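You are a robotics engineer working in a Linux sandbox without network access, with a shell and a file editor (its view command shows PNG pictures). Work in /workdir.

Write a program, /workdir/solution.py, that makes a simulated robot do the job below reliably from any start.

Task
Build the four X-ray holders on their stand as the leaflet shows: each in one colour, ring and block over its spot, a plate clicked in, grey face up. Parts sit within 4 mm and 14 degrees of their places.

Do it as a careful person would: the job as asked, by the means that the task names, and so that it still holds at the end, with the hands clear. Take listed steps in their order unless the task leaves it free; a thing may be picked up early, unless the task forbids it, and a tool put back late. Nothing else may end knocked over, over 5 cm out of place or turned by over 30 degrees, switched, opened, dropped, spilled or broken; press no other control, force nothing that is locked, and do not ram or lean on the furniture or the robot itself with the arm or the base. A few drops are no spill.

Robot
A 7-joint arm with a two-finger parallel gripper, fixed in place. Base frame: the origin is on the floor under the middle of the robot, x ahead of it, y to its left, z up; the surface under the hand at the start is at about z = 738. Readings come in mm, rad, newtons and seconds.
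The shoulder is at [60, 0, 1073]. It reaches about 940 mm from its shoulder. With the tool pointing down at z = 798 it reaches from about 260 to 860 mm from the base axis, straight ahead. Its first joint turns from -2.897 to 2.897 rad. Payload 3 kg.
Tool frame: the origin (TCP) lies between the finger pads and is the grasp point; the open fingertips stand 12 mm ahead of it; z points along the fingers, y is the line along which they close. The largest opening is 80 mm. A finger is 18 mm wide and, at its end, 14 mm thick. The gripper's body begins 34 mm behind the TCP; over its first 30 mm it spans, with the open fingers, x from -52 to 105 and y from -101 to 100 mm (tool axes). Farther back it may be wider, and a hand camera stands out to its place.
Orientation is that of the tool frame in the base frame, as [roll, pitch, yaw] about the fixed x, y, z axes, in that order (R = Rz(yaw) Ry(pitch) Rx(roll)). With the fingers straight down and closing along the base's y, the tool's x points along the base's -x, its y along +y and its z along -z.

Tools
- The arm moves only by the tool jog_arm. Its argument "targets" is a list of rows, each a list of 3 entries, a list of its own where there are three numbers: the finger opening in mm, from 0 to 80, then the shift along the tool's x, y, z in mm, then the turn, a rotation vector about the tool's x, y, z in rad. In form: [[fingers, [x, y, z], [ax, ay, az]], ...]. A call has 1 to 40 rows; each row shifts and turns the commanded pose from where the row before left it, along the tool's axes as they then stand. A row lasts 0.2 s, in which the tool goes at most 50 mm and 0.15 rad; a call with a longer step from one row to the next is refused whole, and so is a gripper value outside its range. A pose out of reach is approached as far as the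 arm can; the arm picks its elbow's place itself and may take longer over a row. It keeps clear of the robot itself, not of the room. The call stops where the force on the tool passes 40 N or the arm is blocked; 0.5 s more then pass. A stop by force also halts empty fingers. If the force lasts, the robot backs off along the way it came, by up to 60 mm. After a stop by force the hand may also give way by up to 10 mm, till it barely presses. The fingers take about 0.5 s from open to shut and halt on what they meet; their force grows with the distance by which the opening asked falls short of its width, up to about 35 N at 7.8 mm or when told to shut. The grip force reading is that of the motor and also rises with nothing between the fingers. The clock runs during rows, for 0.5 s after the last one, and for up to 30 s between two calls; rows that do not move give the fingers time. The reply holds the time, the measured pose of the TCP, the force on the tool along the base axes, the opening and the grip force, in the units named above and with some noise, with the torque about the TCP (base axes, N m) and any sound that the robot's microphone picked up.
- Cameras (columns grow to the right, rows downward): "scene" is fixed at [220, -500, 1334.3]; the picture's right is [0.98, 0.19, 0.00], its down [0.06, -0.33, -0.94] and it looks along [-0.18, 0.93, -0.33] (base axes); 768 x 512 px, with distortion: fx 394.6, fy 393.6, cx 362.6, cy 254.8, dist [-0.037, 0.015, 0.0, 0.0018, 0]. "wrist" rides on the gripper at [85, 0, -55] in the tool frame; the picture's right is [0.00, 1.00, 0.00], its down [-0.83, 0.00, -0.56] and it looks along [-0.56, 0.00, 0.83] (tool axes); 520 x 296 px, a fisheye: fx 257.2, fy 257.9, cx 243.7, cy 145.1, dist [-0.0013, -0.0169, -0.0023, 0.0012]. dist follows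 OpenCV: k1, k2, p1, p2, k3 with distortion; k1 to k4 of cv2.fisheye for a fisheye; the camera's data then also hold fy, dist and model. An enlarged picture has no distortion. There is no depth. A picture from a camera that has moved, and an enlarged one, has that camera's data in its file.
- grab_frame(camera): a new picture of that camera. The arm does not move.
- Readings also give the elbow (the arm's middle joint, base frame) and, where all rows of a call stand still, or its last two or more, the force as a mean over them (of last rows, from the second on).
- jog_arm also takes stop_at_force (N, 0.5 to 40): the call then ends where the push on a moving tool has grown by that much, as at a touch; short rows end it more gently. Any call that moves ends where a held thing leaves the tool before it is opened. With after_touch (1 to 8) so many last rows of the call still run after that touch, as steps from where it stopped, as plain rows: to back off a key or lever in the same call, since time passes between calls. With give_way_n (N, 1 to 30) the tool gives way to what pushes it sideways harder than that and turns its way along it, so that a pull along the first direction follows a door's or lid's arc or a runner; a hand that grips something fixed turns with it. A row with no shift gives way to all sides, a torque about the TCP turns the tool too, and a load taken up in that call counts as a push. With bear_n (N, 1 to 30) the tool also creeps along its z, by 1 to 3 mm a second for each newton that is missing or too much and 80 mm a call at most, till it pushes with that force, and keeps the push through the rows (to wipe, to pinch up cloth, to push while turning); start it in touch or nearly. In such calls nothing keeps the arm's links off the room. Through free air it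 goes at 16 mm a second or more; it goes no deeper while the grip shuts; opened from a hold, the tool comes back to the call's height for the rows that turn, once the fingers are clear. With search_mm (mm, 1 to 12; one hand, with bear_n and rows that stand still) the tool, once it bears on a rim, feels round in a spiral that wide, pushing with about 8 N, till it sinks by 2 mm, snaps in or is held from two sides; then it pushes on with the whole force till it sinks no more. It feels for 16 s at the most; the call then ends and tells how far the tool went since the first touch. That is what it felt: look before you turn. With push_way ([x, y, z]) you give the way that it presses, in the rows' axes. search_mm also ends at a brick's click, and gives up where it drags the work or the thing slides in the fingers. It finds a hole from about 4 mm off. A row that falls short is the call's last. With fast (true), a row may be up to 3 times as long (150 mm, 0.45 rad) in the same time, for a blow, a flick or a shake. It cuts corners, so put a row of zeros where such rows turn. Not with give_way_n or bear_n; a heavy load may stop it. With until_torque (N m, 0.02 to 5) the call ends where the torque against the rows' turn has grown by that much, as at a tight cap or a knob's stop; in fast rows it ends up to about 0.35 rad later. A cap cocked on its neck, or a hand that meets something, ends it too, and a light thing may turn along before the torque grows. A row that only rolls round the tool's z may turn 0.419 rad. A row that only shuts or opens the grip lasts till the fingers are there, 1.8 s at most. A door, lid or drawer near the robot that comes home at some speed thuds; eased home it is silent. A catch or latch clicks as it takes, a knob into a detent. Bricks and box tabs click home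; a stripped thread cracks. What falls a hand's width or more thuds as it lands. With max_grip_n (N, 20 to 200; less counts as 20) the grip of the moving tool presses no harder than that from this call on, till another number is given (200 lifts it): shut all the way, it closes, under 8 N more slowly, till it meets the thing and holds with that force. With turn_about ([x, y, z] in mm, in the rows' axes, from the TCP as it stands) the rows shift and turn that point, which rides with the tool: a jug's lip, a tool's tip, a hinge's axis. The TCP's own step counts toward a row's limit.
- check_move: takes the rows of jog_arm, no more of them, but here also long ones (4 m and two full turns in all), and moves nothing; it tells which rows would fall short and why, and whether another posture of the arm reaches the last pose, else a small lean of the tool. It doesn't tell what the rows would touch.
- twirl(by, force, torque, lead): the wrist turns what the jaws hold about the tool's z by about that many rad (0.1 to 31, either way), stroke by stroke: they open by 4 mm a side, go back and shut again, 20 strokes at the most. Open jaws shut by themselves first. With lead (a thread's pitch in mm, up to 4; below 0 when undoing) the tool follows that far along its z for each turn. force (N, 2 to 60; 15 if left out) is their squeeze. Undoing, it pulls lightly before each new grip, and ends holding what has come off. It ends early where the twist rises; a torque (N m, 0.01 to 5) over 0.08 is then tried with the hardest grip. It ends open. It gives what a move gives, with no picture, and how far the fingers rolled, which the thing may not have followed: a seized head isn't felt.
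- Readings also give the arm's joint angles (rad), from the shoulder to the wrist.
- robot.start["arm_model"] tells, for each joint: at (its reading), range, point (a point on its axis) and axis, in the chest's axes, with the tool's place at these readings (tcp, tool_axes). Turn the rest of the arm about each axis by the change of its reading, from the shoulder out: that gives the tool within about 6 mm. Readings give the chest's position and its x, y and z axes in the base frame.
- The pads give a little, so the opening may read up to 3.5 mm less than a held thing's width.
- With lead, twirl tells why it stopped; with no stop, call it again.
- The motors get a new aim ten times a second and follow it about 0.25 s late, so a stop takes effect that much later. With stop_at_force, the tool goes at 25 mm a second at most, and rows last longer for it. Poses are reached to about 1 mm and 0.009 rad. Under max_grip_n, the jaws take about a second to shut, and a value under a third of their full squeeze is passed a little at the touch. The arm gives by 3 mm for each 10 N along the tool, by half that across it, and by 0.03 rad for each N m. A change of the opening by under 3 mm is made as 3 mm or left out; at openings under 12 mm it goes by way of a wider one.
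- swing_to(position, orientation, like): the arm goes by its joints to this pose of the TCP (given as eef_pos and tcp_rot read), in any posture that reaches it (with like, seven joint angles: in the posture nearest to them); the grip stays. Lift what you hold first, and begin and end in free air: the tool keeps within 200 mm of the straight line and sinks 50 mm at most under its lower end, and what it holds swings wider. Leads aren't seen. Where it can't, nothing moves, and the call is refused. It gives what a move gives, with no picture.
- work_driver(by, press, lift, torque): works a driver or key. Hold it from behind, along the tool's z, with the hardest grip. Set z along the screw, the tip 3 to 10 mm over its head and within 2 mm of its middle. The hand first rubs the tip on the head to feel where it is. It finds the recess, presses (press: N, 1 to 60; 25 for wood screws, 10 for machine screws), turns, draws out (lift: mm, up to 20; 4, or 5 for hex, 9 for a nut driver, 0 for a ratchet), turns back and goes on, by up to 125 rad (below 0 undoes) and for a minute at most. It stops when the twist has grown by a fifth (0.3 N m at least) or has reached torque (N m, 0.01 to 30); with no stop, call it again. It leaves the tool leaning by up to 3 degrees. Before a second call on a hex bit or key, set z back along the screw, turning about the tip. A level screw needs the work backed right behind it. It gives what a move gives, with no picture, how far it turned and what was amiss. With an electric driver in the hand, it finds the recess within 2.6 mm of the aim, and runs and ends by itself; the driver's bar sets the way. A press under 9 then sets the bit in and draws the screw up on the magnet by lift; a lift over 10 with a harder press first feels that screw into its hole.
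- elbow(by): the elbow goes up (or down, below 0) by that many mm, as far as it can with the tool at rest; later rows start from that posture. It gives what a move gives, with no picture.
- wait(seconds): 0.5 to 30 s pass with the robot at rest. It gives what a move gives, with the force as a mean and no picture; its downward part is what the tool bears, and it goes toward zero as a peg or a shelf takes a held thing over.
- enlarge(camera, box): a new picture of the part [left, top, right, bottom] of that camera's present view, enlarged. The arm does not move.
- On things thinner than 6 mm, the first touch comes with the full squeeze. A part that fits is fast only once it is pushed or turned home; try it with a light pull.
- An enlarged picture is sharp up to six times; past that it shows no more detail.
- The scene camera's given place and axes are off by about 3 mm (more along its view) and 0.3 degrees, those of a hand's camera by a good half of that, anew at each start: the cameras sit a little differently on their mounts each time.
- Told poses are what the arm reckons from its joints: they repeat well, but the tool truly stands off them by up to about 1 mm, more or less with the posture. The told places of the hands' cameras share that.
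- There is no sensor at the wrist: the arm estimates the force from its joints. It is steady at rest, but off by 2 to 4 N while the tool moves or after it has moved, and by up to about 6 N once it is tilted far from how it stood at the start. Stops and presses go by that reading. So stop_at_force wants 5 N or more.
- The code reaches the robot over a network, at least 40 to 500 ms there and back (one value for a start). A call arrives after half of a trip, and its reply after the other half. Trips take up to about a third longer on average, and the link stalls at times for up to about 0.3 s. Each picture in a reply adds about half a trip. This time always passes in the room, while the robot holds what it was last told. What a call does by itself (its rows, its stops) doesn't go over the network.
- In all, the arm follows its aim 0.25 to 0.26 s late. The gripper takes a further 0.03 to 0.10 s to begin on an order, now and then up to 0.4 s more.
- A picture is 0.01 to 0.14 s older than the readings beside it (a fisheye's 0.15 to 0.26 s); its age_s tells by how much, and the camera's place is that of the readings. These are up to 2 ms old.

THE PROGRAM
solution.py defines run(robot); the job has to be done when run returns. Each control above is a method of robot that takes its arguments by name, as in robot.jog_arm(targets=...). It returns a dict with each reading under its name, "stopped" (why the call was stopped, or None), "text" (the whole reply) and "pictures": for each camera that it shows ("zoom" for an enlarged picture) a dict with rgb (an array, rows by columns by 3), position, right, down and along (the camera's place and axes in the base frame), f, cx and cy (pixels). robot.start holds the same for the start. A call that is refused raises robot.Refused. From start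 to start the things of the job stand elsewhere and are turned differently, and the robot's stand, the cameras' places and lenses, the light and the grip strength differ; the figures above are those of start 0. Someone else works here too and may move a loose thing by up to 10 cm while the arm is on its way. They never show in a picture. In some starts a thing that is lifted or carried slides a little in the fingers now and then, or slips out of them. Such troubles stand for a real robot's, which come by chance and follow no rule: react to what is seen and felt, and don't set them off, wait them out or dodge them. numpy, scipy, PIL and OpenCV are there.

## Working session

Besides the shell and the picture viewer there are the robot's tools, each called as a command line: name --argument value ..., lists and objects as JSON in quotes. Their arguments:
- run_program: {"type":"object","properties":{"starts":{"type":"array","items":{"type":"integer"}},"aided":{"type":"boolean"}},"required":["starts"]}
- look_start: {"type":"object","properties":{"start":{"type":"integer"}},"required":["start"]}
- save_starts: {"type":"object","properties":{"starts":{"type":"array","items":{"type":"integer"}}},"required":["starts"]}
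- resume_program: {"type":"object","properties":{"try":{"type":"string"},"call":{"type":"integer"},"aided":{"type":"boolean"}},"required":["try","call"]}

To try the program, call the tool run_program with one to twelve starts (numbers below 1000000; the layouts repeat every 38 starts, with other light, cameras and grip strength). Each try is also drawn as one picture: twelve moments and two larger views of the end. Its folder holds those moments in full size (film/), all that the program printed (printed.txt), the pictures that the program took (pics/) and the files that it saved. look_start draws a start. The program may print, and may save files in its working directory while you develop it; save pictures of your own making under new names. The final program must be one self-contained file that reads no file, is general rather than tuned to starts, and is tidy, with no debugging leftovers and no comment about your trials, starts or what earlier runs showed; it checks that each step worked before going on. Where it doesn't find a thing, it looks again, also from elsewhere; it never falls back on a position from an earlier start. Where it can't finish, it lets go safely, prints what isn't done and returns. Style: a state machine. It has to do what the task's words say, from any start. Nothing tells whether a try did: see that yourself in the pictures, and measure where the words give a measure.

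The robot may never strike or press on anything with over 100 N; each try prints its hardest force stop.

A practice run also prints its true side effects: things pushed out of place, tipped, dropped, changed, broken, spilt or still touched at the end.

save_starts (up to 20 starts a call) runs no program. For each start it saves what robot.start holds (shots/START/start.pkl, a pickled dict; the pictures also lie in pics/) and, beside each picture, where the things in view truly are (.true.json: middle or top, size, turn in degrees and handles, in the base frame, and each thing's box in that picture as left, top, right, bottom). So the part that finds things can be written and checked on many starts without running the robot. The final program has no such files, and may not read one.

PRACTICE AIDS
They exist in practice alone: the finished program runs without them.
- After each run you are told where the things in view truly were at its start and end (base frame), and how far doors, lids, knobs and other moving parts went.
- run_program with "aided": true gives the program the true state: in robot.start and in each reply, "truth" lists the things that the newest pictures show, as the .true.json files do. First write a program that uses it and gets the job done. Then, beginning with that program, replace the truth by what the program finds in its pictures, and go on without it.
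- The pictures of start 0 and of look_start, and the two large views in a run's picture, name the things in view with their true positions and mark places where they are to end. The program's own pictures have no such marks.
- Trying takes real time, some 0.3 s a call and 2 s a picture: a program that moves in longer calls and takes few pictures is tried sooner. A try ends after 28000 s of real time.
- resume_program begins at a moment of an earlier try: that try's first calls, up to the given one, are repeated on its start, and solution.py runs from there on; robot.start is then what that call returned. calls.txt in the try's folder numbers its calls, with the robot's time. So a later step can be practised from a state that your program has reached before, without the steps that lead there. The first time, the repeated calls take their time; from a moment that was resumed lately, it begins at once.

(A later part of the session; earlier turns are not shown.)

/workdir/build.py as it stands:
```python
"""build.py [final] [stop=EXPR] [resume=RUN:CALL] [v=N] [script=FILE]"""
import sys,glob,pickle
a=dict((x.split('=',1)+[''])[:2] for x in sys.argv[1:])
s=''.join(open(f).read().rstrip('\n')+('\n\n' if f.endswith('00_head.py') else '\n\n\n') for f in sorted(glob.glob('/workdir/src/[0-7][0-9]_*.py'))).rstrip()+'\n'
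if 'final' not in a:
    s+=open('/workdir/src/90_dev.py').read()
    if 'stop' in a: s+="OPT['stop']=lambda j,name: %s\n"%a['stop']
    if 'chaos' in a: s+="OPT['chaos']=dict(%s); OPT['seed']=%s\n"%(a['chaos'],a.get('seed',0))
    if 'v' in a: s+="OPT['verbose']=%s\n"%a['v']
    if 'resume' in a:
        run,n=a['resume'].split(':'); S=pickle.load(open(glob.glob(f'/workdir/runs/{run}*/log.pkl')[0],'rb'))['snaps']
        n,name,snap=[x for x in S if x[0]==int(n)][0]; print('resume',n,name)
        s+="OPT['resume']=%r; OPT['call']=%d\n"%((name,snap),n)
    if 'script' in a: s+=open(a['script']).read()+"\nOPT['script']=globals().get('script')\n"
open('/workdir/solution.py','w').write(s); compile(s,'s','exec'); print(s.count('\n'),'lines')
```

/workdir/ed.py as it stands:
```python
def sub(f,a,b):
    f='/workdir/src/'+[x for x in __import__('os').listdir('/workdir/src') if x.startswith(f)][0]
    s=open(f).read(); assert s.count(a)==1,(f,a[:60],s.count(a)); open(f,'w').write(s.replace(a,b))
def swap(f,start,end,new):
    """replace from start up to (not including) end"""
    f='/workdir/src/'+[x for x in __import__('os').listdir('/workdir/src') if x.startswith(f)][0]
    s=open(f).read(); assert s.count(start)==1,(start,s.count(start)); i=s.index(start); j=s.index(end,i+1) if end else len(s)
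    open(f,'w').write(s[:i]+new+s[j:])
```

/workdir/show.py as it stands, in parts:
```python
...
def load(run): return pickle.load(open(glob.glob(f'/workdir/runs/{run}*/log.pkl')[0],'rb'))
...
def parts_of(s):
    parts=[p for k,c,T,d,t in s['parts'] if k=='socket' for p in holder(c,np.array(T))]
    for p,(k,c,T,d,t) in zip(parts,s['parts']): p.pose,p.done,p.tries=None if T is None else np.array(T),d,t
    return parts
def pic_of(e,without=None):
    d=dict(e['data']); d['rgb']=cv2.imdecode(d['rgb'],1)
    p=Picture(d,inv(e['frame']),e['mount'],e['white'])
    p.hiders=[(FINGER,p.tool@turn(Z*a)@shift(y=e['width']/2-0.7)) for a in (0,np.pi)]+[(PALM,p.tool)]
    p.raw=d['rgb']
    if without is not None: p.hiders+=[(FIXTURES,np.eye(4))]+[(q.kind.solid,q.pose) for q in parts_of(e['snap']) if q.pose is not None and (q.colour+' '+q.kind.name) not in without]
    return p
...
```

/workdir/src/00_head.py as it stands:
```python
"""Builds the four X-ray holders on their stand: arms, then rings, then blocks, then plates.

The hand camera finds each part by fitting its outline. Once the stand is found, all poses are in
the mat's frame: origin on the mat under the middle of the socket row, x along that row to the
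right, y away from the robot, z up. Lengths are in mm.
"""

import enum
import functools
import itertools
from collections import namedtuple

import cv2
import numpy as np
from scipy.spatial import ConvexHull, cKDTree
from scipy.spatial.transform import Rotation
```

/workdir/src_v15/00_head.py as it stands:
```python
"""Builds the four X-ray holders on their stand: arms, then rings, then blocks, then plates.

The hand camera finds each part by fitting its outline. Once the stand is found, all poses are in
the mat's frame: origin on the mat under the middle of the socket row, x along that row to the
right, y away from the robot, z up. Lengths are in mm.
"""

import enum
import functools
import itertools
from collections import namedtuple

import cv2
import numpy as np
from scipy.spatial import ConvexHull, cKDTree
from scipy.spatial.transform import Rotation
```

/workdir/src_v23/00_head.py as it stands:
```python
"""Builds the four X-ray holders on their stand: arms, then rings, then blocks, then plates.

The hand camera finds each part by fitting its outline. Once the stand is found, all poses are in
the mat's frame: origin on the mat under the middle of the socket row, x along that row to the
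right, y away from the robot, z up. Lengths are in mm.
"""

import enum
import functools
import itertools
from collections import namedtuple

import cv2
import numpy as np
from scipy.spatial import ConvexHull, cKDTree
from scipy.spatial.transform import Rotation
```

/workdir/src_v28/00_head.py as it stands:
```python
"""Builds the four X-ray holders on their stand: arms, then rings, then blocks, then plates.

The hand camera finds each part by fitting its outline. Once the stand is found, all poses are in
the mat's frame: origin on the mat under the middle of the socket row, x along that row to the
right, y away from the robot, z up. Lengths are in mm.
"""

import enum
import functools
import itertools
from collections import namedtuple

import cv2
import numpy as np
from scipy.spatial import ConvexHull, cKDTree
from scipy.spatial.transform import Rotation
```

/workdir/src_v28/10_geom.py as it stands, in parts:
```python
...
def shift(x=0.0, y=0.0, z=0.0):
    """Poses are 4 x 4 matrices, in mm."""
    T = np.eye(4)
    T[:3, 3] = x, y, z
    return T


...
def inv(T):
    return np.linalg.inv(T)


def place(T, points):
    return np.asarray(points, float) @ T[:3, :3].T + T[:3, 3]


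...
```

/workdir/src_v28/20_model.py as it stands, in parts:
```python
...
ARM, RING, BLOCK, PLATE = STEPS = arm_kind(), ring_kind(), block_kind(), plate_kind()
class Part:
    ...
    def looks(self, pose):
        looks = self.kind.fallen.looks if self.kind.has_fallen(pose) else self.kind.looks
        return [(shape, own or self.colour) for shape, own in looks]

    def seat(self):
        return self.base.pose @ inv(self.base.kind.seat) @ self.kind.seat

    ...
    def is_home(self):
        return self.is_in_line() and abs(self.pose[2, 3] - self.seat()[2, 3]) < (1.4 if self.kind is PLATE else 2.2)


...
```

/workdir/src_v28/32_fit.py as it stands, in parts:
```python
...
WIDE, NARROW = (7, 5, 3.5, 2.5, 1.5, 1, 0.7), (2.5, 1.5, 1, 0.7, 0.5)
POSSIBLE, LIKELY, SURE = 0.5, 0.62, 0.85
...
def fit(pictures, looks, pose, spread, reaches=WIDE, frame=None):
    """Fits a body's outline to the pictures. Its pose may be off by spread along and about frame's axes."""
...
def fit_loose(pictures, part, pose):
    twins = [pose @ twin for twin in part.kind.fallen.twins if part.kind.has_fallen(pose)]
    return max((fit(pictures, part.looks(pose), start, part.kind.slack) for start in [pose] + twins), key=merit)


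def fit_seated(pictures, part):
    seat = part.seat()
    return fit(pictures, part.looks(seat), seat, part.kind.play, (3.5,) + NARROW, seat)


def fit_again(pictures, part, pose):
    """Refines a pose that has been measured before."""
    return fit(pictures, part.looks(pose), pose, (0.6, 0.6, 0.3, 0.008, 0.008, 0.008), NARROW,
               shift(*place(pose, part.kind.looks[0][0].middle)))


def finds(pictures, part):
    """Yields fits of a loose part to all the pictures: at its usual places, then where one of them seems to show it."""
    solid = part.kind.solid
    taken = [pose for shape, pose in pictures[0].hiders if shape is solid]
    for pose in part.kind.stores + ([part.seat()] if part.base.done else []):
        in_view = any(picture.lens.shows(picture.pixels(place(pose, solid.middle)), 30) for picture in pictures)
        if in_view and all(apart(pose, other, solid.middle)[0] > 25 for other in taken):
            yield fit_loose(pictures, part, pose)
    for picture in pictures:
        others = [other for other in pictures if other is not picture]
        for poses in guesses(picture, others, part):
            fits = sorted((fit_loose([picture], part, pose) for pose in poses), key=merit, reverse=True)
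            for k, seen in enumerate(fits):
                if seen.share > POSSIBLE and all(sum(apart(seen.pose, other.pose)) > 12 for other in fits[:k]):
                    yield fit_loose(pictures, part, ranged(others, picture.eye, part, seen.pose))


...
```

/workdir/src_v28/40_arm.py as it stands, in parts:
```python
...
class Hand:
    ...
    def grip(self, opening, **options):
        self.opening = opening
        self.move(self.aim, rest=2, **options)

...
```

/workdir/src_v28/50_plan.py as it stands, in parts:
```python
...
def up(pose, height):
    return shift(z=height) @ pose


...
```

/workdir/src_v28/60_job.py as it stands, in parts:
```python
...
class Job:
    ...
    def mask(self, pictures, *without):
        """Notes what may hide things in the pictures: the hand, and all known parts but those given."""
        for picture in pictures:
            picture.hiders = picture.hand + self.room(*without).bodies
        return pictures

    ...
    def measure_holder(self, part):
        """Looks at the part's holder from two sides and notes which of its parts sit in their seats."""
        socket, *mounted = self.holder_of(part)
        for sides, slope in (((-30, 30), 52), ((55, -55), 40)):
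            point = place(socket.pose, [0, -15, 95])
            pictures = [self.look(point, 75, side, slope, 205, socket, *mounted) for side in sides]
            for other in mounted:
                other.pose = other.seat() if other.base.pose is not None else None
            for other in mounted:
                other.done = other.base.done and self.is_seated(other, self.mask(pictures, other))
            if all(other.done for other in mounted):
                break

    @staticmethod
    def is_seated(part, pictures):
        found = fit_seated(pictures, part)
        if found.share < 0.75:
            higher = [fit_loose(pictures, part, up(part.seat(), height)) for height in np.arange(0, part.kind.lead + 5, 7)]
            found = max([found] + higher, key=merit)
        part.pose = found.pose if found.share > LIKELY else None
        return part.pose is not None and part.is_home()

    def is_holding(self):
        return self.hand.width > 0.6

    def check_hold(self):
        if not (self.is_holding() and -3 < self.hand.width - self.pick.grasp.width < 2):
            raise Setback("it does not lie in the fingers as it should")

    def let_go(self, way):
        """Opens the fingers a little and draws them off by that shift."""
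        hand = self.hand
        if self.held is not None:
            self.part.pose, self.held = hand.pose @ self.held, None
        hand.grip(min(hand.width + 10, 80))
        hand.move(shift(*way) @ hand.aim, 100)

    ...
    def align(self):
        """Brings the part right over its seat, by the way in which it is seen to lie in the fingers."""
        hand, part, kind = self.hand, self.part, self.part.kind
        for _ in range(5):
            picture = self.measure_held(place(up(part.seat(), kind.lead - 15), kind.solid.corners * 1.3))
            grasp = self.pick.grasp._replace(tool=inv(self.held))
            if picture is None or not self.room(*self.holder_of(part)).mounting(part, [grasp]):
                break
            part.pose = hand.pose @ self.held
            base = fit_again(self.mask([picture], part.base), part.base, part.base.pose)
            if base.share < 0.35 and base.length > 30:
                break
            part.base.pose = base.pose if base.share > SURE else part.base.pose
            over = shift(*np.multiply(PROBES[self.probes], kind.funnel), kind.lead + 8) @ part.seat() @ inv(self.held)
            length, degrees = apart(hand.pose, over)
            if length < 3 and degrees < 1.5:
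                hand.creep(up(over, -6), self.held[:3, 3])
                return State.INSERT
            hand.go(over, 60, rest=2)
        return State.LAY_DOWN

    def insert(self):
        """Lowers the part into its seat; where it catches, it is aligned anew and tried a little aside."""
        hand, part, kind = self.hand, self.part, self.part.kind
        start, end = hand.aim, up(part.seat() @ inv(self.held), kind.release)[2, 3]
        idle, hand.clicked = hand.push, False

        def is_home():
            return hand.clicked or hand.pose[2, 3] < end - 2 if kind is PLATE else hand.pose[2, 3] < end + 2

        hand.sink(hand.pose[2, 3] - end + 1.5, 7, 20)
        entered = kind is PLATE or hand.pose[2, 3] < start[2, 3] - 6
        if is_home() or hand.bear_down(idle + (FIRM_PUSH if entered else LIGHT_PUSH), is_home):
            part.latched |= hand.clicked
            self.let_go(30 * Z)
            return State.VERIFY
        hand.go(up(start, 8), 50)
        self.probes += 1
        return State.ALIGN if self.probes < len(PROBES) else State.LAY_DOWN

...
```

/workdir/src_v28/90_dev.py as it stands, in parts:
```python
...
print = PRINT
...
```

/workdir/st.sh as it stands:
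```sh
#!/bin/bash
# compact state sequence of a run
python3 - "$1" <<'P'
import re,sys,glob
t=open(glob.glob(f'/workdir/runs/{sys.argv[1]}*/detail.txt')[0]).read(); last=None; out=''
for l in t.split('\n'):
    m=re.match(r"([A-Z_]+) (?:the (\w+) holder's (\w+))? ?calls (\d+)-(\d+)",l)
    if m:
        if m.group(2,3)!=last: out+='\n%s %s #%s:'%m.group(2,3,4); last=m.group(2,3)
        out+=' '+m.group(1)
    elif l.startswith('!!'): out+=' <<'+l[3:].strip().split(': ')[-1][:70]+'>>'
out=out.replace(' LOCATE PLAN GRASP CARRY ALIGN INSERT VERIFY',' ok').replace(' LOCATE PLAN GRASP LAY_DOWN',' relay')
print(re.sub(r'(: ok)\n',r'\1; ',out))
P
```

```bash
cd /workdir && cat > tmp/e.py <<'E'
from ed import *
swap('32','def fit_again(','def finds(','''def fit_again(pictures, part, pose, doubt=2):
    """Refines a pose that has been measured before; doubt is 1 if that was done from about the same posture."""
    return fit(pictures, part.looks(pose), pose, np.multiply(doubt, (0.6, 0.6, 0.3, 0.008, 0.008, 0.008)), NARROW,
               shift(*place(pose, part.kind.looks[0][0].middle)))


''')
sub('60','''part.base, part.base.pose)
            if base.share < 0.35 and''','''part.base, part.base.pose, 1)
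            if base.share < 0.2 and''')
sub('60','''            for other in mounted:
                other.done = other.base.done and self.is_seated(other, self.mask(pictures, other))
''','''            ringed = any(fit_seated(self.mask(pictures, ring), ring).share > 0.8 for ring in mounted if ring.kind is RING)
            for other in mounted:
                implied = other.kind is ARM and ringed
                other.done = other.base.done and self.is_seated(other, self.mask(pictures, other), implied)
''')
swap('60','    @staticmethod\n    def is_seated','    def is_holding','''    @staticmethod
    def is_seated(part, pictures, implied):
        """Measures a part at or over its seat. A seated ring hides its arm, but implies that this is seated too."""
        found = fit_seated(pictures, part)
        if found.share < 0.75 and not implied:
            higher = [fit_loose(pictures, part, up(part.seat(), height)) for height in np.arange(0, part.kind.lead + 5, 7)]
            found = max([found] + higher, key=merit)
        part.pose = found.pose if found.share > LIKELY or implied else None
        return part.pose is not None and part.is_home()

''')
sub('60','''    def let_go(self, way):
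        """Opens the fingers a little and draws them off by that shift."""''','''    def let_go(self, way, gap=10):
        """Opens the fingers by that gap and draws them off by that shift."""''')
sub('60','hand.grip(min(hand.width + 10, 80))','hand.grip(min(hand.width + gap, 80))')
sub('60','self.let_go(30 * Z)','self.let_go(30 * Z, 4 if kind is PLATE else 10)')
E
python3 tmp/e.py 2>&1 || PYTHONPATH=/workdir python3 tmp/e.py; python3 build.py; ./py show.py 025_start6 148,149,150,151 2 1
```

```text
1828 lines
```

View /workdir/tmp/a.png

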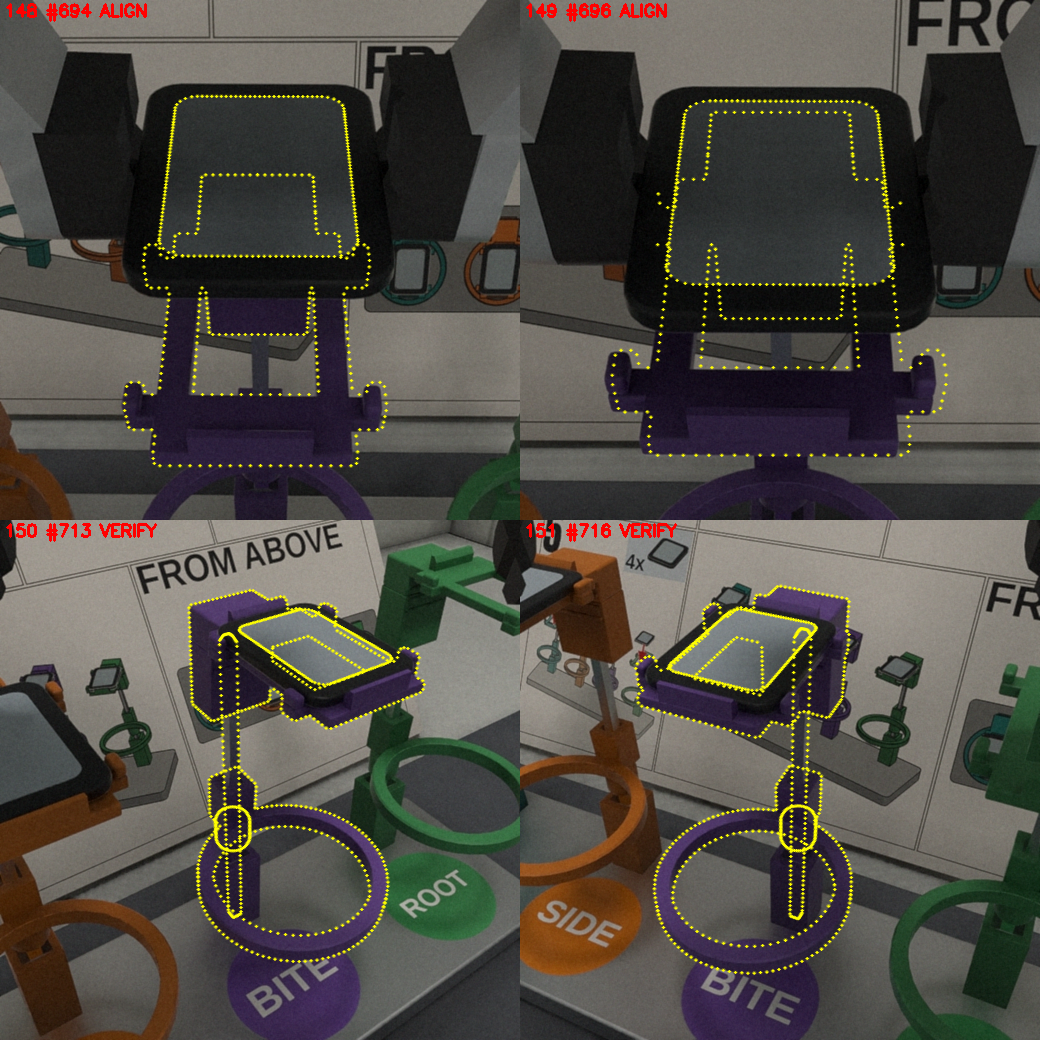

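```bash
cd /workdir && cat > tmp/d7.py <<'E'
from show import *
import collections
R=collections.defaultdict(list)
opts={'1':((0.6,0.6,0.3,.008,.008,.008),NARROW),'2':((1.2,1.2,0.6,.016,.016,.016),NARROW),'xy':((1.3,1.3,0.3,.008,.008,.012),NARROW),'xy.5':((1.3,1.3,0.5,.012,.012,.016),NARROW)}
for run in sys.argv[1:]:
    L=load(run)['log']; prev={}
    for i,e in enumerate(L):
        if e['state']!='ALIGN' or not e['fits']: continue
        P=parts_of(e['snap']); part=P[e['snap']['part']]; base=part.base
        held=[f for f in e['fits'] if f[0]==part.kind.name]; T=max(held,key=lambda f:f[3])[2]
        p=pic_of(e,[part.colour+' '+part.kind.name, base.colour+' '+base.kind.name]); p.hiders.append((part.kind.solid,T))
        first=L[i-1]['state']!='ALIGN'
        if first: start=base.pose
        for o,(spread,reach) in opts.items():
            pose=start
            f=fit([p],base.looks(pose),pose,spread,reach,shift(*place(pose, base.kind.looks[0][0].middle)))
            seat=lambda B:(up(B@inv(base.kind.seat)@part.kind.seat@shift(z=part.kind.lead),0))[:3,3]
            d=seat(f.pose)-seat(pose)
            R[part.kind.name,o].append((f.share,*d,*(d-prev[o] if not first else [np.nan]*3)))
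            prev[o]=d
for k,v in sorted(R.items()):
    v=np.array(v); print(k,len(v),'share',np.percentile(v[:,0],[0,5,25,50]).round(2),'>SURE %.2f'%(v[:,0]>.85).mean(),'move rms',np.sqrt((v[:,1:4]**2).mean(0)).round(2),'max',np.abs(v[:,1:4]).max(0).round(1),'pair rms',np.sqrt(np.nanmean(v[:,4:]**2,0)).round(2),'max',np.nanmax(np.abs(v[:,4:]),0).round(1))
E
./py tmp/d7.py 025_start6 025_start7 025_start8 025_start9 028_start13 028_start14 028_start15 028_start16 028_start17 028_start18 028_start19
```

```text
('arm', '1') 87 share [0.83 0.84 0.99 1.  ] >SURE 0.92 move rms [0.25 0.05 0.01] max [0.5 0.1 0. ] pair rms [0.13 0.04 0.01] max [0.3 0.1 0. ]
('arm', '2') 87 share [0.83 0.84 1.   1.  ] >SURE 0.93 move rms [0.35 0.2  0.04] max [0.7 0.5 0.1] pair rms [0.17 0.13 0.02] max [0.4 0.3 0.1]
('arm', 'xy') 87 share [0.83 0.84 1.   1.  ] >SURE 0.94 move rms [0.35 0.23 0.01] max [0.7 0.6 0. ] pair rms [0.17 0.15 0.01] max [0.4 0.4 0. ]
('arm', 'xy.5') 87 share [0.83 0.84 1.   1.  ] >SURE 0.93 move rms [0.35 0.22 0.02] max [0.7 0.6 0.1] pair rms [0.17 0.15 0.02] max [0.4 0.4 0. ]
('block', '1') 88 share [0.   0.39 0.47 0.54] >SURE 0.23 move rms [0.14 0.09 0.01] max [0.4 0.4 0. ] pair rms [0.1  0.12 0.01] max [0.3 0.4 0. ]
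('block', '2') 88 share [0.   0.41 0.47 0.58] >SURE 0.25 move rms [0.2  0.26 0.03] max [0.5 0.9 0.1] pair rms [0.14 0.32 0.04] max [0.4 0.8 0.1]
('block', 'xy') 88 share [0.   0.4  0.47 0.57] >SURE 0.27 move rms [0.18 0.22 0.01] max [0.5 0.5 0. ] pair rms [0.13 0.27 0.01] max [0.4 0.5 0. ]
('block', 'xy.5') 88 share [0.   0.41 0.47 0.59] >SURE 0.26 move rms [0.19 0.24 0.02] max [0.5 0.7 0.1] pair rms [0.13 0.29 0.03] max [0.4 0.7 0.1]
('plate', '1') 88 share [0.45 0.95 0.96 0.97] >SURE 0.98 move rms [0.16 0.17 0.04] max [0.6 0.5 0.1] pair rms [0.16 0.12 0.03] max [0.6 0.3 0.1]
('plate', '2') 88 share [0.95 0.95 0.97 0.98] >SURE 1.00 move rms [0.21 0.26 0.1 ] max [0.8 0.7 0.2] pair rms [0.14 0.17 0.04] max [0.4 0.4 0.1]
('plate', 'xy') 88 share [0.91 0.95 0.96 0.98] >SURE 1.00 move rms [0.21 0.27 0.03] max [0.8 0.7 0.1] pair rms [0.14 0.19 0.01] max [0.4 0.4 0. ]
('plate', 'xy.5') 88 share [0.93 0.95 0.97 0.98] >SURE 1.00 move rms [0.21 0.27 0.07] max [0.8 0.7 0.1] pair rms [0.14 0.18 0.03] max [0.4 0.4 0.1]
('ring', '1') 89 share [0.48 0.61 0.79 0.86] >SURE 0.57 move rms [0.23 0.07 0.01] max [0.7 0.2 0. ] pair rms [0.17 0.11 0.02] max [0.6 0.2 0. ]
('ring', '2') 89 share [0.48 0.62 0.81 0.87] >SURE 0.60 move rms [0.27 0.27 0.05] max [0.9 0.8 0.2] pair rms [0.17 0.38 0.07] max [0.4 0.8 0.2]
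('ring', 'xy') 89 share [0.48 0.6  0.8  0.87] >SURE 0.60 move rms [0.25 0.23 0.01] max [0.8 0.5 0. ] pair rms [0.15 0.32 0.02] max [0.4 0.8 0. ]
('ring', 'xy.5') 89 share [0.48 0.61 0.8  0.87] >SURE 0.58 move rms [0.26 0.25 0.03] max [0.8 0.6 0.1] pair rms [0.16 0.36 0.05] max [0.4 0.8 0.1]
```

```bash
cd /workdir && cat > tmp/e.py <<'E'
from ed import *
swap('32','def fit_again(','def finds(','''def fit_again(pictures, part, pose):
    """Refines a pose that has been measured before. An arm's thin outline may change it less."""
    spread = np.array([0.6, 0.6, 0.3, 0.008, 0.008, 0.008]) * (1 if part.kind is ARM else 2)
    return fit(pictures, part.looks(pose), pose, spread, NARROW, shift(*place(pose, part.kind.looks[0][0].middle)))


''')
sub('60','part.base, part.base.pose, 1)','part.base, part.base.pose)')
E
PYTHONPATH=/workdir python3 tmp/e.py; python3 build.py chaos=arm=.1,ring=.2,block=.2,plate=.1 seed=5
```

```text
1829 lines
```

run_program --starts '[52,54,57]' --aided true

```text
start 52: the program ran to its end; ended at 2316 s after 1395 calls; force stops 0; side effects: none; picture: runs/029_start52/film.png
truly, at the start (base frame, mm): teal collared arm middle [674.0, 11.0, 805.0], turned -91.0 degrees; teal aiming ring middle [850.0, -314.0, 751.0], turned -165.0 degrees; teal holder block middle [580.0, -314.0, 749.0], turned -112.0 degrees; orange collared arm middle [599.0, 13.0, 805.0], turned -91.0 degrees; orange aiming ring middle [794.0, 259.0, 752.0], turned -91.0 degrees; orange holder block middle [645.0, -233.0, 749.0], turned 70.0 degrees; purple collared arm middle [676.0, 76.0, 805.0], turned -91.0 degrees; purple aiming ring middle [766.0, -432.0, 742.0], turned 83.0 degrees; purple holder block middle [698.0, 192.0,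 760.0], turned 24.0 degrees; green collared arm middle [601.0, 78.0, 805.0], turned -91.0 degrees; green aiming ring middle [792.0, 167.0, 752.0], turned -91.0 degrees; green holder block middle [622.0, 228.0, 749.0], turned 12.0 degrees; sleeved plate middle [672.0, -79.0, 753.0], turned -91.0 degrees; sleeved plate middle [592.0, -77.0, 753.0], turned -91.0 degrees; sleeved plate middle [671.0, -154.0, 753.0], turned -91.0 degrees; sleeved plate middle [591.0, -152.0, 753.0], turned -91.0 degrees
truly, at the end (base frame, mm): teal collared arm middle [808.0, 75.0, 819.0], turned -91.0 degrees; teal aiming ring middle [778.0, 76.0, 817.0], turned -91.0 degrees; teal holder block middle [780.0, 77.0, 877.0], turned -91.0 degrees; orange collared arm middle [807.0, -3.0, 819.0], turned -91.0 degrees; orange aiming ring middle [776.0, -2.0, 817.0], turned -91.0 degrees; orange holder block middle [778.0, -3.0, 877.0], turned -91.0 degrees; purple collared arm middle [805.0, -81.0, 819.0], turned -91.0 degrees; purple aiming ring middle [774.0, -80.0, 817.0], turned -91.0 degrees; purple holder block middle [777.0, -80.0, 877.0], turned -91.0 degrees; green collared arm middle [803.0, -159.0, 819.0], turned -91.0 degrees; green aiming ring middle [773.0, -158.0, 817.0], turned -91.0 degrees; green holder block middle [775.0, -158.0, 877.0], turned -91.0 degrees; sleeved plate middle [767.0, -80.0, 893.0], turned -92.0 degrees; sleeved plate middle [771.0, 77.0, 893.0], turned -91.0 degrees; sleeved plate middle [766.0, -158.0, 893.0], turned -91.0 degrees; sleeved plate middle [769.0, -2.0, 893.0], turned -91.0 degrees
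  CHAOS #87 drops the orange holder's arm at [ -50. -209.  151.], w 0.0
GRASP, the orange holder's arm: the arm stopped on its way
  CHAOS #232 drops the purple holder's arm at [ 40.  -2. 187.], w 0.0
CARRY, the purple holder's arm: the arm stopped on its way
  CHAOS #391 drops the green holder's ring at [-180. -140.   37.], w 0.0
GRASP, the green holder's ring: the arm stopped on its way
  CHAOS #514 drops the teal holder's block at [135. -41. 182.], w 0.0
CARRY, the teal holder's block: the arm stopped on its way
  CHAOS #547 drops the green holder's block at [-187. -110.  181.], w 0.0
CARRY, the green holder's block: the arm stopped on its way
CARRY, the orange holder's block: it does not lie in the fingers as it should
LAY_DOWN, the orange holder's block: it does not lie in the fingers as it should
  CHAOS #615 drops the orange holder's block at [ 189. -186.   63.], w 0.0
GRASP, the orange holder's block: the arm stopped on its way
GRASP, the purple holder's block: it has moved
GRASP, the purple holder's block: it has moved
GRASP, the purple holder's block: it has moved
GRASP, the teal holder's block: it has moved
GRASP, the teal holder's block: it has moved
GRASP, the teal holder's block: it has moved
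GRASP, the teal holder's block: it has moved
GRASP, the teal holder's block: it has moved
GRASP, the teal holder's block: it has moved
SHOVE, the teal holder's block: there is no room to grip it or to push it free
GRASP, the teal holder's block: it has moved
GRASP, the teal holder's block: it has moved
  CHAOS #1277 drops the purple holder's plate at [ 38. -57. 198.], w 0.0
CARRY, the purple holder's plate: the arm stopped on its way
All four holders are built.

start 54: the program ran to its end; ended at 1406 s after 800 calls; force stops 0; side effects: none; picture: runs/029_start54/film.png
truly, at the start (base frame, mm): teal collared arm middle [434.0, 504.0, 814.0], turned -34.0 degrees; teal aiming ring middle [712.0, 456.0, 761.0], turned -34.0 degrees; teal holder block middle [694.0, 250.0, 758.0], turned -34.0 degrees; orange collared arm middle [392.0, 441.0, 814.0], turned -34.0 degrees; orange aiming ring middle [289.0, 737.0, 761.0], turned -34.0 degrees; orange holder block middle [590.0, 328.0, 758.0], turned -75.0 degrees; purple collared arm middle [380.0, 540.0, 814.0], turned -34.0 degrees; purple aiming ring middle [791.0, 322.0, 759.0], turned 156.0 degrees; purple holder block middle [265.0, 523.0, 758.0], turned 57.0 degrees; green collared arm middle [338.0, 477.0, 814.0], turned -34.0 degrees; green aiming ring middle [365.0, 686.0, 761.0], turned -34.0 degrees; green holder block middle [309.0, 637.0, 758.0], turned 58.0 degrees; sleeved plate middle [509.0, 454.0, 762.0], turned -34.0 degrees; sleeved plate middle [465.0, 387.0, 762.0], turned -34.0 degrees; sleeved plate middle [571.0, 412.0, 762.0], turned -34.0 degrees; sleeved plate middle [527.0, 346.0, 762.0], turned -34.0 degrees
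truly, at the end (base frame, mm): teal collared arm middle [451.0, 651.0, 828.0], turned -33.0 degrees; teal aiming ring middle [434.0, 626.0, 826.0], turned -34.0 degrees; teal holder block middle [506.0, 681.0, 769.0], turned -98.0 degrees; orange collared arm middle [516.0, 608.0, 828.0], turned -34.0 degrees; orange aiming ring middle [500.0, 582.0, 826.0], turned -34.0 degrees; orange holder block middle [501.0, 584.0, 886.0], turned -34.0 degrees; purple collared arm middle [581.0, 565.0, 828.0], turned -34.0 degrees; purple aiming ring middle [565.0, 539.0, 826.0], turned -34.0 degrees; purple holder block middle [566.0, 541.0, 886.0], turned -33.0 degrees; green collared arm middle [646.0, 522.0, 828.0], turned -33.0 degrees; green aiming ring middle [630.0, 496.0, 826.0], turned -33.0 degrees; green holder block middle [631.0, 498.0, 886.0], turned -33.0 degrees; sleeved plate middle [561.0, 533.0, 902.0], turned -33.0 degrees; sleeved plate middle [465.0, 387.0, 762.0], turned -34.0 degrees; sleeved plate middle [626.0, 490.0, 902.0], turned -33.0 degrees; sleeved plate middle [496.0, 576.0, 902.0], turned -33.0 degrees
  CHAOS #452 drops the teal holder's block at [-104.    2.  209.], w 0.0
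CARRY, the teal holder's block: the arm stopped on its way
  CHAOS #491 drops the orange holder's block at [ 160. -118.  212.], w 0.0
CARRY, the orange holder's block: the arm stopped on its way
SHOVE, the teal holder's block: there is no room to grip it or to push it free
SHOVE, the teal holder's block: there is no room to grip it or to push it free
SHOVE, the teal holder's block: there is no room to grip it or to push it free
SHOVE, the teal holder's block: there is no room to grip it or to push it free
SHOVE, the teal holder's block: there is no room to grip it or to push it free
SHOVE, the teal holder's block: there is no room to grip it or to push it free
  CHAOS #683 drops the green holder's plate at [ 114. -124.  182.], w 0.0
CARRY, the green holder's plate: the arm stopped on its way
Not done: the teal holder's block; the teal holder's plate

start 57: the program ran to its end; ended at 1875 s after 1172 calls; force stops 0; side effects: none; picture: runs/029_start57/film.png
truly, at the start (base frame, mm): teal collared arm middle [472.0, 498.0, 815.0], turned -47.0 degrees; teal aiming ring middle [719.0, 360.0, 761.0], turned 12.0 degrees; teal holder block middle [684.0, 215.0, 758.0], turned 100.0 degrees; orange collared arm middle [417.0, 447.0, 815.0], turned -47.0 degrees; orange aiming ring middle [385.0, 759.0, 761.0], turned -47.0 degrees; orange holder block middle [588.0, 273.0, 758.0], turned -177.0 degrees; purple collared arm middle [428.0, 545.0, 815.0], turned -47.0 degrees; purple aiming ring middle [783.0, 270.0, 761.0], turned 163.0 degrees; purple holder block middle [281.0, 553.0, 758.0], turned 16.0 degrees; green collared arm middle [373.0, 494.0, 815.0], turned -47.0 degrees; green aiming ring middle [402.0, 657.0, 761.0], turned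 124.0 degrees; green holder block middle [303.0, 661.0, 776.0], turned -47.0 degrees; sleeved plate middle [533.0, 432.0, 763.0], turned -47.0 degrees; sleeved plate middle [475.0, 378.0, 763.0], turned -47.0 degrees; sleeved plate middle [585.0, 377.0, 763.0], turned -47.0 degrees; sleeved plate middle [526.0, 323.0, 763.0], turned -47.0 degrees
truly, at the end (base frame, mm): teal aiming ring middle [501.0, 617.0, 827.0], turned -47.0 degrees; teal holder block middle [502.0, 619.0, 887.0], turned -47.0 degrees; orange collared arm middle [577.0, 580.0, 829.0], turned -47.0 degrees; orange aiming ring middle [554.0, 559.0, 827.0], turned -47.0 degrees; orange holder block middle [556.0, 561.0, 887.0], turned -47.0 degrees; purple collared arm middle [629.0, 524.0, 829.0], turned -47.0 degrees; purple aiming ring middle [607.0, 503.0, 827.0], turned -47.0 degrees; purple holder block middle [608.0, 505.0, 887.0], turned -47.0 degrees; green collared arm middle [683.0, 466.0, 829.0], turned -47.0 degrees; green aiming ring middle [660.0, 445.0, 827.0], turned -47.0 degrees; green holder block middle [662.0, 448.0, 887.0], turned -47.0 degrees; sleeved plate middle [655.0, 441.0, 903.0], turned -47.0 degrees; sleeved plate middle [495.0, 613.0, 903.0], turned -47.0 degrees; sleeved plate middle [601.0, 499.0, 903.0], turned -47.0 degrees; sleeved plate middle [550.0, 554.0, 903.0], turned 133.0 degrees; holder stand middle [583.0, 533.0, 777.0], turned -47.0 degrees
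  CHAOS #322 drops the teal holder's ring at [ 18.   2. 199.], w 0.0
CARRY, the teal holder's ring: the arm stopped on its way
  CHAOS #376 drops the teal holder's ring at [-181. -141.   88.], w 0.0
CARRY, the teal holder's ring: the arm stopped on its way
  CHAOS #440 drops the orange holder's ring at [-300.   15.   43.], w 0.0
GRASP, the orange holder's ring: the arm stopped on its way
  CHAOS #506 drops the purple holder's block at [-176. -102.  190.], w 0.0
CARRY, the purple holder's block: the arm stopped on its way
  CHAOS #558 drops the orange holder's block at [ 218. -211.   45.], w 20.8
GRASP, the orange holder's block: the arm stopped on its way
  CHAOS #587 drops the orange holder's block at [ 217. -211.   45.], w 20.8
GRASP, the orange holder's block: the arm stopped on its way
CARRY, the orange holder's block: the arm stopped on its way
  CHAOS #789 drops the green holder's block at [-285. -119.   59.], w 0.0
GRASP, the green holder's block: the arm stopped on its way
  CHAOS #900 drops the orange holder's plate at [  5. -68. 186.], w 0.0
CARRY, the orange holder's plate: the arm stopped on its way
CARRY, the green holder's plate: the arm stopped on its way
LAY_DOWN, the green holder's plate: it does not lie in the fingers as it should
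All four holders are built.
```

```bash
cd /workdir && ./st.sh 029_start52; ./st.sh 029_start57; grep -n -B3 -A1 "it has moved" runs/029_start52/detail.txt | cut -c1-200 | head -80
```

```text
None None #0: FIND_STAND CALIBRATE SURVEY
orange arm #73: LOCATE PLAN <<CHAOS #87 drops the orange holder's arm at [ -50. -209.  151.], w 0.0>> GRASP <<the arm stopped on its way>> RECOVER LOCATE SURVEY ok
green arm #149: ok; teal arm #182: ok; purple arm #215: LOCATE PLAN GRASP <<CHAOS #232 drops the purple holder's arm at [ 40.  -2. 187.], w 0.0>> CARRY <<the arm stopped on its way>> RECOVER LOCATE SURVEY LOCATE VERIFY
purple ring #268: relay ok
orange ring #322: ok; green ring #355: relay LOCATE PLAN <<CHAOS #391 drops the green holder's ring at [-180. -140.   37.], w 0.0>> GRASP <<the arm stopped on its way>> RECOVER LOCATE SURVEY ok
teal ring #441: relay ok
teal block #498: LOCATE PLAN GRASP <<CHAOS #514 drops the teal holder's block at [135. -41. 182.], w 0.0>> CARRY <<the arm stopped on its way>> RECOVER LOCATE SURVEY
green block #531: LOCATE PLAN GRASP <<CHAOS #547 drops the green holder's block at [-187. -110.  181.], w 0.>> CARRY <<the arm stopped on its way>> RECOVER LOCATE SURVEY
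orange block #570: LOCATE PLAN GRASP CARRY <<it does not lie in the fingers as it should>> RECOVER LAY_DOWN <<it does not lie in the fingers as it should>> RECOVER LOCATE SURVEY LOCATE PLAN <<CHAOS #615 drops the orange holder's block at [ 189. -186.   63.], w 0>> GRASP <<the arm stopped on its way>> RECOVER LOCATE SURVEY ok
purple block #665: LOCATE PLAN GRASP <<it has moved>> RECOVER LOCATE PLAN GRASP <<it has moved>> RECOVER LOCATE PLAN GRASP <<it has moved>> RECOVER LOCATE PLAN SHOVE relay ok
green block #773: relay relay ok
teal block #854: LOCATE PLAN GRASP <<it has moved>> RECOVER LOCATE PLAN GRASP <<it has moved>> RECOVER LOCATE PLAN GRASP <<it has moved>> RECOVER LOCATE PLAN SHOVE LOCATE PLAN GRASP <<it has moved>> RECOVER LOCATE PLAN GRASP <<it has moved>> RECOVER LOCATE PLAN GRASP <<it has moved>> RECOVER LOCATE PLAN SHOVE <<there is no room to grip it or to push it free>> RECOVER LOCATE PLAN GRASP <<it has moved>> RECOVER LOCATE PLAN GRASP <<it has moved>> RECOVER relay LOCATE PLAN GRASP CARRY ALIGN LAY_DOWN ok
orange plate #1059: LOCATE PLAN GRASP CARRY ALIGN LAY_DOWN ok
teal plate #1131: ok; purple plate #1168: ok LOCATE SURVEY
green plate #1226: ok; purple plate #1262: LOCATE PLAN GRASP <<CHAOS #1277 drops the purple holder's plate at [ 38. -57. 198.], w 0.0>> CARRY <<the arm stopped on its way>> RECOVER LOCATE SURVEY relay ok PRESS VERIFY
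green plate #1370: INSPECT PARK <<All four holders are built.>>

None None #0: FIND_STAND CALIBRATE SURVEY SEARCH
orange arm #86: ok; green arm #119: ok; teal arm #152: ok; purple arm #185: ok; green ring #218: ok; purple ring #251: relay ok
teal ring #306: LOCATE PLAN GRASP <<CHAOS #322 drops the teal holder's ring at [ 18.   2. 199.], w 0.0>> CARRY <<the arm stopped on its way>> RECOVER LOCATE SURVEY relay LOCATE PLAN GRASP <<CHAOS #376 drops the teal holder's ring at [-181. -141.   88.], w 0.0>> CARRY <<the arm stopped on its way>> RECOVER LOCATE SURVEY ok
orange ring #426: LOCATE PLAN <<CHAOS #440 drops the orange holder's ring at [-300.   15.   43.], w 0.>> GRASP <<the arm stopped on its way>> RECOVER LOCATE SURVEY ok
purple block #490: LOCATE PLAN GRASP <<CHAOS #506 drops the purple holder's block at [-176. -102.  190.], w 0>> CARRY <<the arm stopped on its way>> RECOVER LOCATE SURVEY
orange block #523: relay LOCATE PLAN <<CHAOS #558 drops the orange holder's block at [ 218. -211.   45.], w 2>> GRASP <<the arm stopped on its way>> RECOVER LAY_DOWN LOCATE PLAN <<CHAOS #587 drops the orange holder's block at [ 217. -211.   45.], w 2>> GRASP <<the arm stopped on its way>> RECOVER LAY_DOWN LOCATE PLAN GRASP CARRY <<the arm stopped on its way>> RECOVER LOCATE SURVEY
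teal block #632: ok; purple block #665: relay relay LOCATE PLAN GRASP CARRY ALIGN LAY_DOWN ok
green block #775: LOCATE PLAN <<CHAOS #789 drops the green holder's block at [-285. -119.   59.], w 0.>> GRASP <<the arm stopped on its way>> RECOVER LOCATE SURVEY SEARCH ok
orange block #851: ok; orange plate #884: LOCATE PLAN GRASP <<CHAOS #900 drops the orange holder's plate at [  5. -68. 186.], w 0.0>> CARRY <<the arm stopped on its way>> RECOVER LOCATE SURVEY
teal plate #923: ok; orange plate #961: ok; green plate #999: LOCATE PLAN GRASP CARRY <<the arm stopped on its way>> RECOVER LAY_DOWN <<it does not lie in the fingers as it should>> RECOVER LOCATE SURVEY LOCATE SURVEY
purple plate #1071: ok; green plate #1108: ok INSPECT PARK <<All four holders are built.>>
467-    pick cost 131.2 opening 17 tilt 55 pad [-14.6 -33.2  31.7] dir [ 0.59 -0.81  0.  ] tumble True
468-GRASP the purple holder's block calls 672-675 t1099 cpu 0.2
469-    fit purple block pics [163] x1 share 0.56 n171 [-260.13 -139.54   11.03] r[-77.8  43.1 101.7]
470:!! GRASP, the purple holder's block: it has moved
471-RECOVER the purple holder's block calls 675-677 t1102 cpu 0.0
--
476-    pick cost 131.3 opening 17 tilt 56 pad [-14.6 -33.2  31.7] dir [ 0.59 -0.81  0.  ] tumble True
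477-GRASP the purple holder's block calls 683-686 t1114 cpu 0.2
478-    fit purple block pics [166] x1 share 0.61 n197 [-260.11 -139.47   10.69] r[-77.7  42.5 101.3]
479:!! GRASP, the purple holder's block: it has moved
480-RECOVER the purple holder's block calls 686-688 t1116 cpu 0.0
--
485-    pick cost 131.2 opening 17 tilt 55 pad [-14.6 -33.2  31.7] dir [ 0.59 -0.81  0.  ] tumble True
486-GRASP the purple holder's block calls 694-697 t1130 cpu 0.2
487-    fit purple block pics [169] x1 share 0.56 n179 [-260.08 -139.19   10.44] r[-76.7  42.7 102.1]
488:!! GRASP, the purple holder's block: it has moved
489-RECOVER the purple holder's block calls 697-699 t1132 cpu 0.0
--
586-    pick cost 77.7 opening 36 tilt 45 pad [ 0.  10.9 20.5] dir [ 0.   -0.74 -0.67] tumble True
587-GRASP the teal holder's block calls 860-864 t1428 cpu 0.4
588-    fit teal block pics [202] x1 share 0.30 n145 [102.19 -40.48  76.35] r[92.6 11.3 12.9]
589:!! GRASP, the teal holder's block: it has moved
590-RECOVER the teal holder's block calls 864-866 t1431 cpu 0.0
--
595-    pick cost 77.9 opening 36 tilt 45 pad [ 0.  10.9 20.5] dir [ 0.   -0.74 -0.67] tumble True
596-GRASP the teal holder's block calls 872-876 t1451 cpu 0.3
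597-    fit teal block pics [205] x1 share 0.32 n145 [102.14 -40.75  76.33] r[92.6 11.3 13.1]
598:!! GRASP, the teal holder's block: it has moved
599-RECOVER the teal holder's block calls 876-878 t1454 cpu 0.0
--
604-    pick cost 77.8 opening 36 tilt 45 pad [ 0.  10.9 20.5] dir [ 0.   -0.74 -0.67] tumble True
605-GRASP the teal holder's block calls 884-888 t1474 cpu 0.3
606-    fit teal block pics [208] x1 share 0.33 n143 [102.15 -40.47  76.37] r[92.6 11.3 13.1]
607:!! GRASP, the teal holder's block: it has moved
608-RECOVER the teal holder's block calls 888-890 t1476 cpu 0.0
--
622-    pick cost 176.5 opening 47 tilt 62 pad [ 7.9 10.9 16.5] dir [-0.87 -0.5   0.  ] tumble True
623-GRASP the teal holder's block calls 916-919 t1562 cpu 0.2
624-    fit teal block pics [215] x1 share 0.37 n221 [ 92.38 -54.29  74.42] r[ 79.9 -49.6 -51.9]
625:!! GRASP, the teal holder's block: it has moved
626-RECOVER the teal holder's block calls 919-921 t1564 cpu 0.0
--
631-    pick cost 176.2 opening 47 tilt 62 pad [ 7.9 10.9 16.5] dir [-0.87 -0.5   0.  ] tumble True
632-GRASP the teal holder's block calls 927-930 t1582 cpu 0.1
633-    fit teal block pics [218] x1 share 0.41 n221 [ 92.33 -54.23  74.59] r[ 80.2 -49.6 -51.8]
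634:!! GRASP, the teal holder's block: it has moved
635-RECOVER the teal holder's block calls 930-932 t1584 cpu 0.0
--
640-    pick cost 176.4 opening 47 tilt 62 pad [ 7.9 10.9 16.5] dir [-0.87 -0.5   0.  ] tumble True
641-GRASP the teal holder's block calls 938-941 t1602 cpu 0.1
642-    fit teal block pics [221] x1 share 0.45 n222 [ 92.24 -54.41  74.67] r[ 80.1 -49.6 -51.9]
643:!! GRASP, the teal holder's block: it has moved
644-RECOVER the teal holder's block calls 941-943 t1604 cpu 0.0
--
659-    pick cost 162.4 opening 47 tilt 50 pad [ 5.6 11.3 16.5] dir [-0.74 -0.67  0.  ] tumble True
660-GRASP the teal holder's block calls 957-961 t1662 cpu 0.2
661-    fit teal block pics [226] x1 share 0.59 n216 [ 91.76 -54.25  74.69] r[ 80.1 -49.6 -51.8]
662:!! GRASP, the teal holder's block: it has moved
663-RECOVER the teal holder's block calls 961-963 t1665 cpu 0.0
--
668-    pick cost 150.3 opening 47 tilt 50 pad [-4.5  9.9 16.5] dir [-0.74 -0.67  0.  ] tumble True
669-GRASP the teal holder's block calls 969-972 t1680 cpu 0.2
670-    fit teal block pics [229] x1 share 0.54 n213 [ 92.54 -55.33  74.74] r[ 80.  -49.6 -52.1]
671:!! GRASP, the teal holder's block: it has moved
672-RECOVER the teal holder's block calls 972-974 t1682 cpu 0.0
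```

```bash
cd /workdir && grep -n -B8 -A14 "CARRY, the green holder's plate" runs/029_start57/detail.txt | cut -c1-260; grep -n -B8 -A10 "CARRY, the orange holder's block" runs/029_start57/detail.txt | cut -c1-260; grep -n -B8 -A14 "CARRY, the orange holder's block" runs/029_start52/detail.txt | cut -c1-260
```

```text
637-    fit light plate pics [229, 228] x1 share 1.00 n308 [ 115.39 -132.43    9.94] r[0.2 0.  0. ]
638-    TRUTH [ 115.6 -133.    10.4] tilt 0 mine [ 115.4 -132.4    9.9]
639-PLAN the green holder's plate calls 1005-1005 t1611 cpu 0.7
640-    pick cost 0.7 opening 47 tilt 0 pad [0.  0.  3.5] dir [ 0.  0. -1.] tumble False
641-GRASP the green holder's plate calls 1005-1012 t1625 cpu 0.1
642-    fit light plate pics [230] x1 share 1.00 n154 [ 115.33 -132.09   10.01] r[0.2 0.  0. ]
643-    #1014 swing_to t1627.1 at [ 115.6 -132.6  180.4] F[ 1.7 -0.5  0.1] w14.2 the held thing left the tool; the commanded pose is now the measured one ['heard: thud']
644-CARRY the green holder's plate calls 1012-1014 t1627 cpu 0.1
645:!! CARRY, the green holder's plate: the arm stopped on its way
646-RECOVER the green holder's plate calls 1014-1015 t1628 cpu 0.0
647-LAY_DOWN the green holder's plate calls 1015-1015 t1628 cpu 0.0
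648-!! LAY_DOWN, the green holder's plate: it does not lie in the fingers as it should
649-RECOVER the green holder's plate calls 1015-1017 t1631 cpu 0.0
650-LOCATE the green holder's plate calls 1017-1017 t1631 cpu 0.0
651-    TRUTH [  39.  -128.7   10.4] tilt 0 mine None
652-    TRUTH [-117.8  -39.   150.4] tilt 2 mine None
653-    TRUTH [  26.1 -163.2    8.4] tilt 18 mine None
654-    TRUTH [-38.6 -38.9 150.4] tilt 2 mine None
655-SURVEY the green holder's plate calls 1017-1050 t1681 cpu 8.6
656-    fit light plate pics [231, 232, 233] x53 share 0.87 n308 [  39.03 -128.8    10.88] r[-0.2  0.8 -3.4]
657-    fit light plate pics [231] x24 share 0.83 n88 [-100.03 -111.92  -54.85] r[-16.6  42.7 -78.9]
658-    fit dark plate pics [231] x12 share 0.66 n90 [-88.94 -41.69 153.77] r[ -57.9 -122.4  113.8]
659-    fit dark plate pics [231, 232, 233] x5 share 0.98 n95 [ 123.09 -326.66  162.3 ] r[-17.2 142.1  74.5]
373-    fit orange block pics [142, 141] x1 share 0.97 n535 [ 221.06 -199.9     2.34] r[ 28.7  -5.  -20. ]
374-    TRUTH [ 209.8 -231.4    5.4] tilt 29 mine [ 209.6 -230.9    6.1]
375-PLAN the orange holder's block calls 607-607 t983 cpu 0.3
376-    pick cost 25.1 opening 36 tilt 29 pad [ 0.   1.  24.5] dir [ 0.  0. -1.] tumble False
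377-GRASP the orange holder's block calls 607-614 t996 cpu 0.1
378-    fit orange block pics [143] x1 share 1.00 n246 [ 221.15 -199.67    2.37] r[ 28.6  -5.1 -20. ]
379-    #615 jog_arm t998.4 at [ 216.7 -211.9  180.3] F[ 1.1 -1.2  1.2] w0.0 stopped in row 3: the held thing left the tool; the commanded pose is now the measured one 
380-CARRY the orange holder's block calls 614-615 t998 cpu 0.8
381:!! CARRY, the orange holder's block: the arm stopped on its way
382-RECOVER the orange holder's block calls 615-617 t1001 cpu 0.0
383-LOCATE the orange holder's block calls 617-617 t1001 cpu 0.0
384-    TRUTH [ 238.5 -185.8    5.4] tilt 29 mine None
385-SURVEY the orange holder's block calls 617-632 t1023 cpu 2.2
386-    fit teal block pics [144, 145, 146] x1 share 0.90 n275 [ 284.28 -198.27    2.87] r[ 11.1  37.  142.6]
387-    fit light plate pics [144, 145, 146] x4 share 1.00 n359 [  40.29 -213.16    9.95] r[ 0.5  0.3 -0. ]
388-    fit purple block pics [144, 145, 146] x1 share 0.81 n409 [-188.36 -127.54   12.28] r[ 14.9 -91.9  44.8]
389-    fit green block pics [144, 145, 146] x1 share 0.94 n268 [-284.97 -118.54    5.41] r[0.8 0.3 0.1]
390-    fit orange block pics [144, 145, 146] x2 share 0.96 n524 [ 250.04 -155.07    2.65] r[ 29.3  -4.4 -20.2]
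391-    fit orange block pics [145] x8 share 0.97 n292 [ 249.89 -155.14    3.75] r[ 29.6  -4.4 -20.1]
387-LOCATE the orange holder's block calls 570-576 t932 cpu 0.2
388-    fit orange block pics [139, 138] x1 share 0.98 n524 [ 183.36 -187.85    2.38] r[  6.9  40.3 156.6]
389-    TRUTH [ 196.5 -156.4    8.7] tilt 29 mine [ 194.  -156.6    6.2]
390-PLAN the orange holder's block calls 576-576 t932 cpu 0.6
391-    pick cost 7.1 opening 36 tilt 29 pad [ 0.   1.  24.5] dir [ 0.  0. -1.] tumble False
392-GRASP the orange holder's block calls 576-583 t946 cpu 0.2
393-    fit orange block pics [140] x1 share 1.00 n239 [ 183.73 -189.42    2.73] r[  7.   39.8 156.7]
394-CARRY the orange holder's block calls 583-583 t946 cpu 0.0
395:!! CARRY, the orange holder's block: it does not lie in the fingers as it should
396-    #584 jog_arm t947.0 at [ 188.  -177.3   64. ] F[1.2 0.8 0.6] w0.0 stopped in row 1: the held thing left the tool; the commanded pose is now the measured one 
397-RECOVER the orange holder's block calls 583-584 t947 cpu 0.0
398-LAY_DOWN the orange holder's block calls 584-584 t947 cpu 0.0
399-!! LAY_DOWN, the orange holder's block: it does not lie in the fingers as it should
400-RECOVER the orange holder's block calls 584-586 t950 cpu 0.0
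401-LOCATE the orange holder's block calls 586-586 t950 cpu 0.0
402-    TRUTH [ 195.7 -166.5    8.7] tilt 29 mine None
403-SURVEY the orange holder's block calls 586-601 t974 cpu 2.2
404-    fit teal block pics [141, 142, 143] x1 share 0.76 n504 [ 98.88 -41.94  75.71] r[91.8 12.4 15.1]
405-    fit light plate pics [141, 142, 143] x4 share 0.95 n355 [  39.52 -212.34   11.38] r[-0.1  0.9 -0.1]
406-    fit purple block pics [141, 142, 143] x1 share 0.65 n415 [-260.8  -138.32   11.3 ] r[-77.9  43.1 102.1]
407-    fit green block pics [141, 142, 143] x1 share 0.73 n412 [-210.44  -84.48    5.87] r[-84.7  36.1 -36.1]
408-    fit orange block pics [141, 142, 143] x2 share 0.90 n540 [ 183.99 -199.24    3.96] r[  5.8  41.6 158.7]
409-    fit orange block pics [142] x8 share 0.96 n289 [ 184.14 -198.39    3.86] r[  5.9  41.8 158.6]
```

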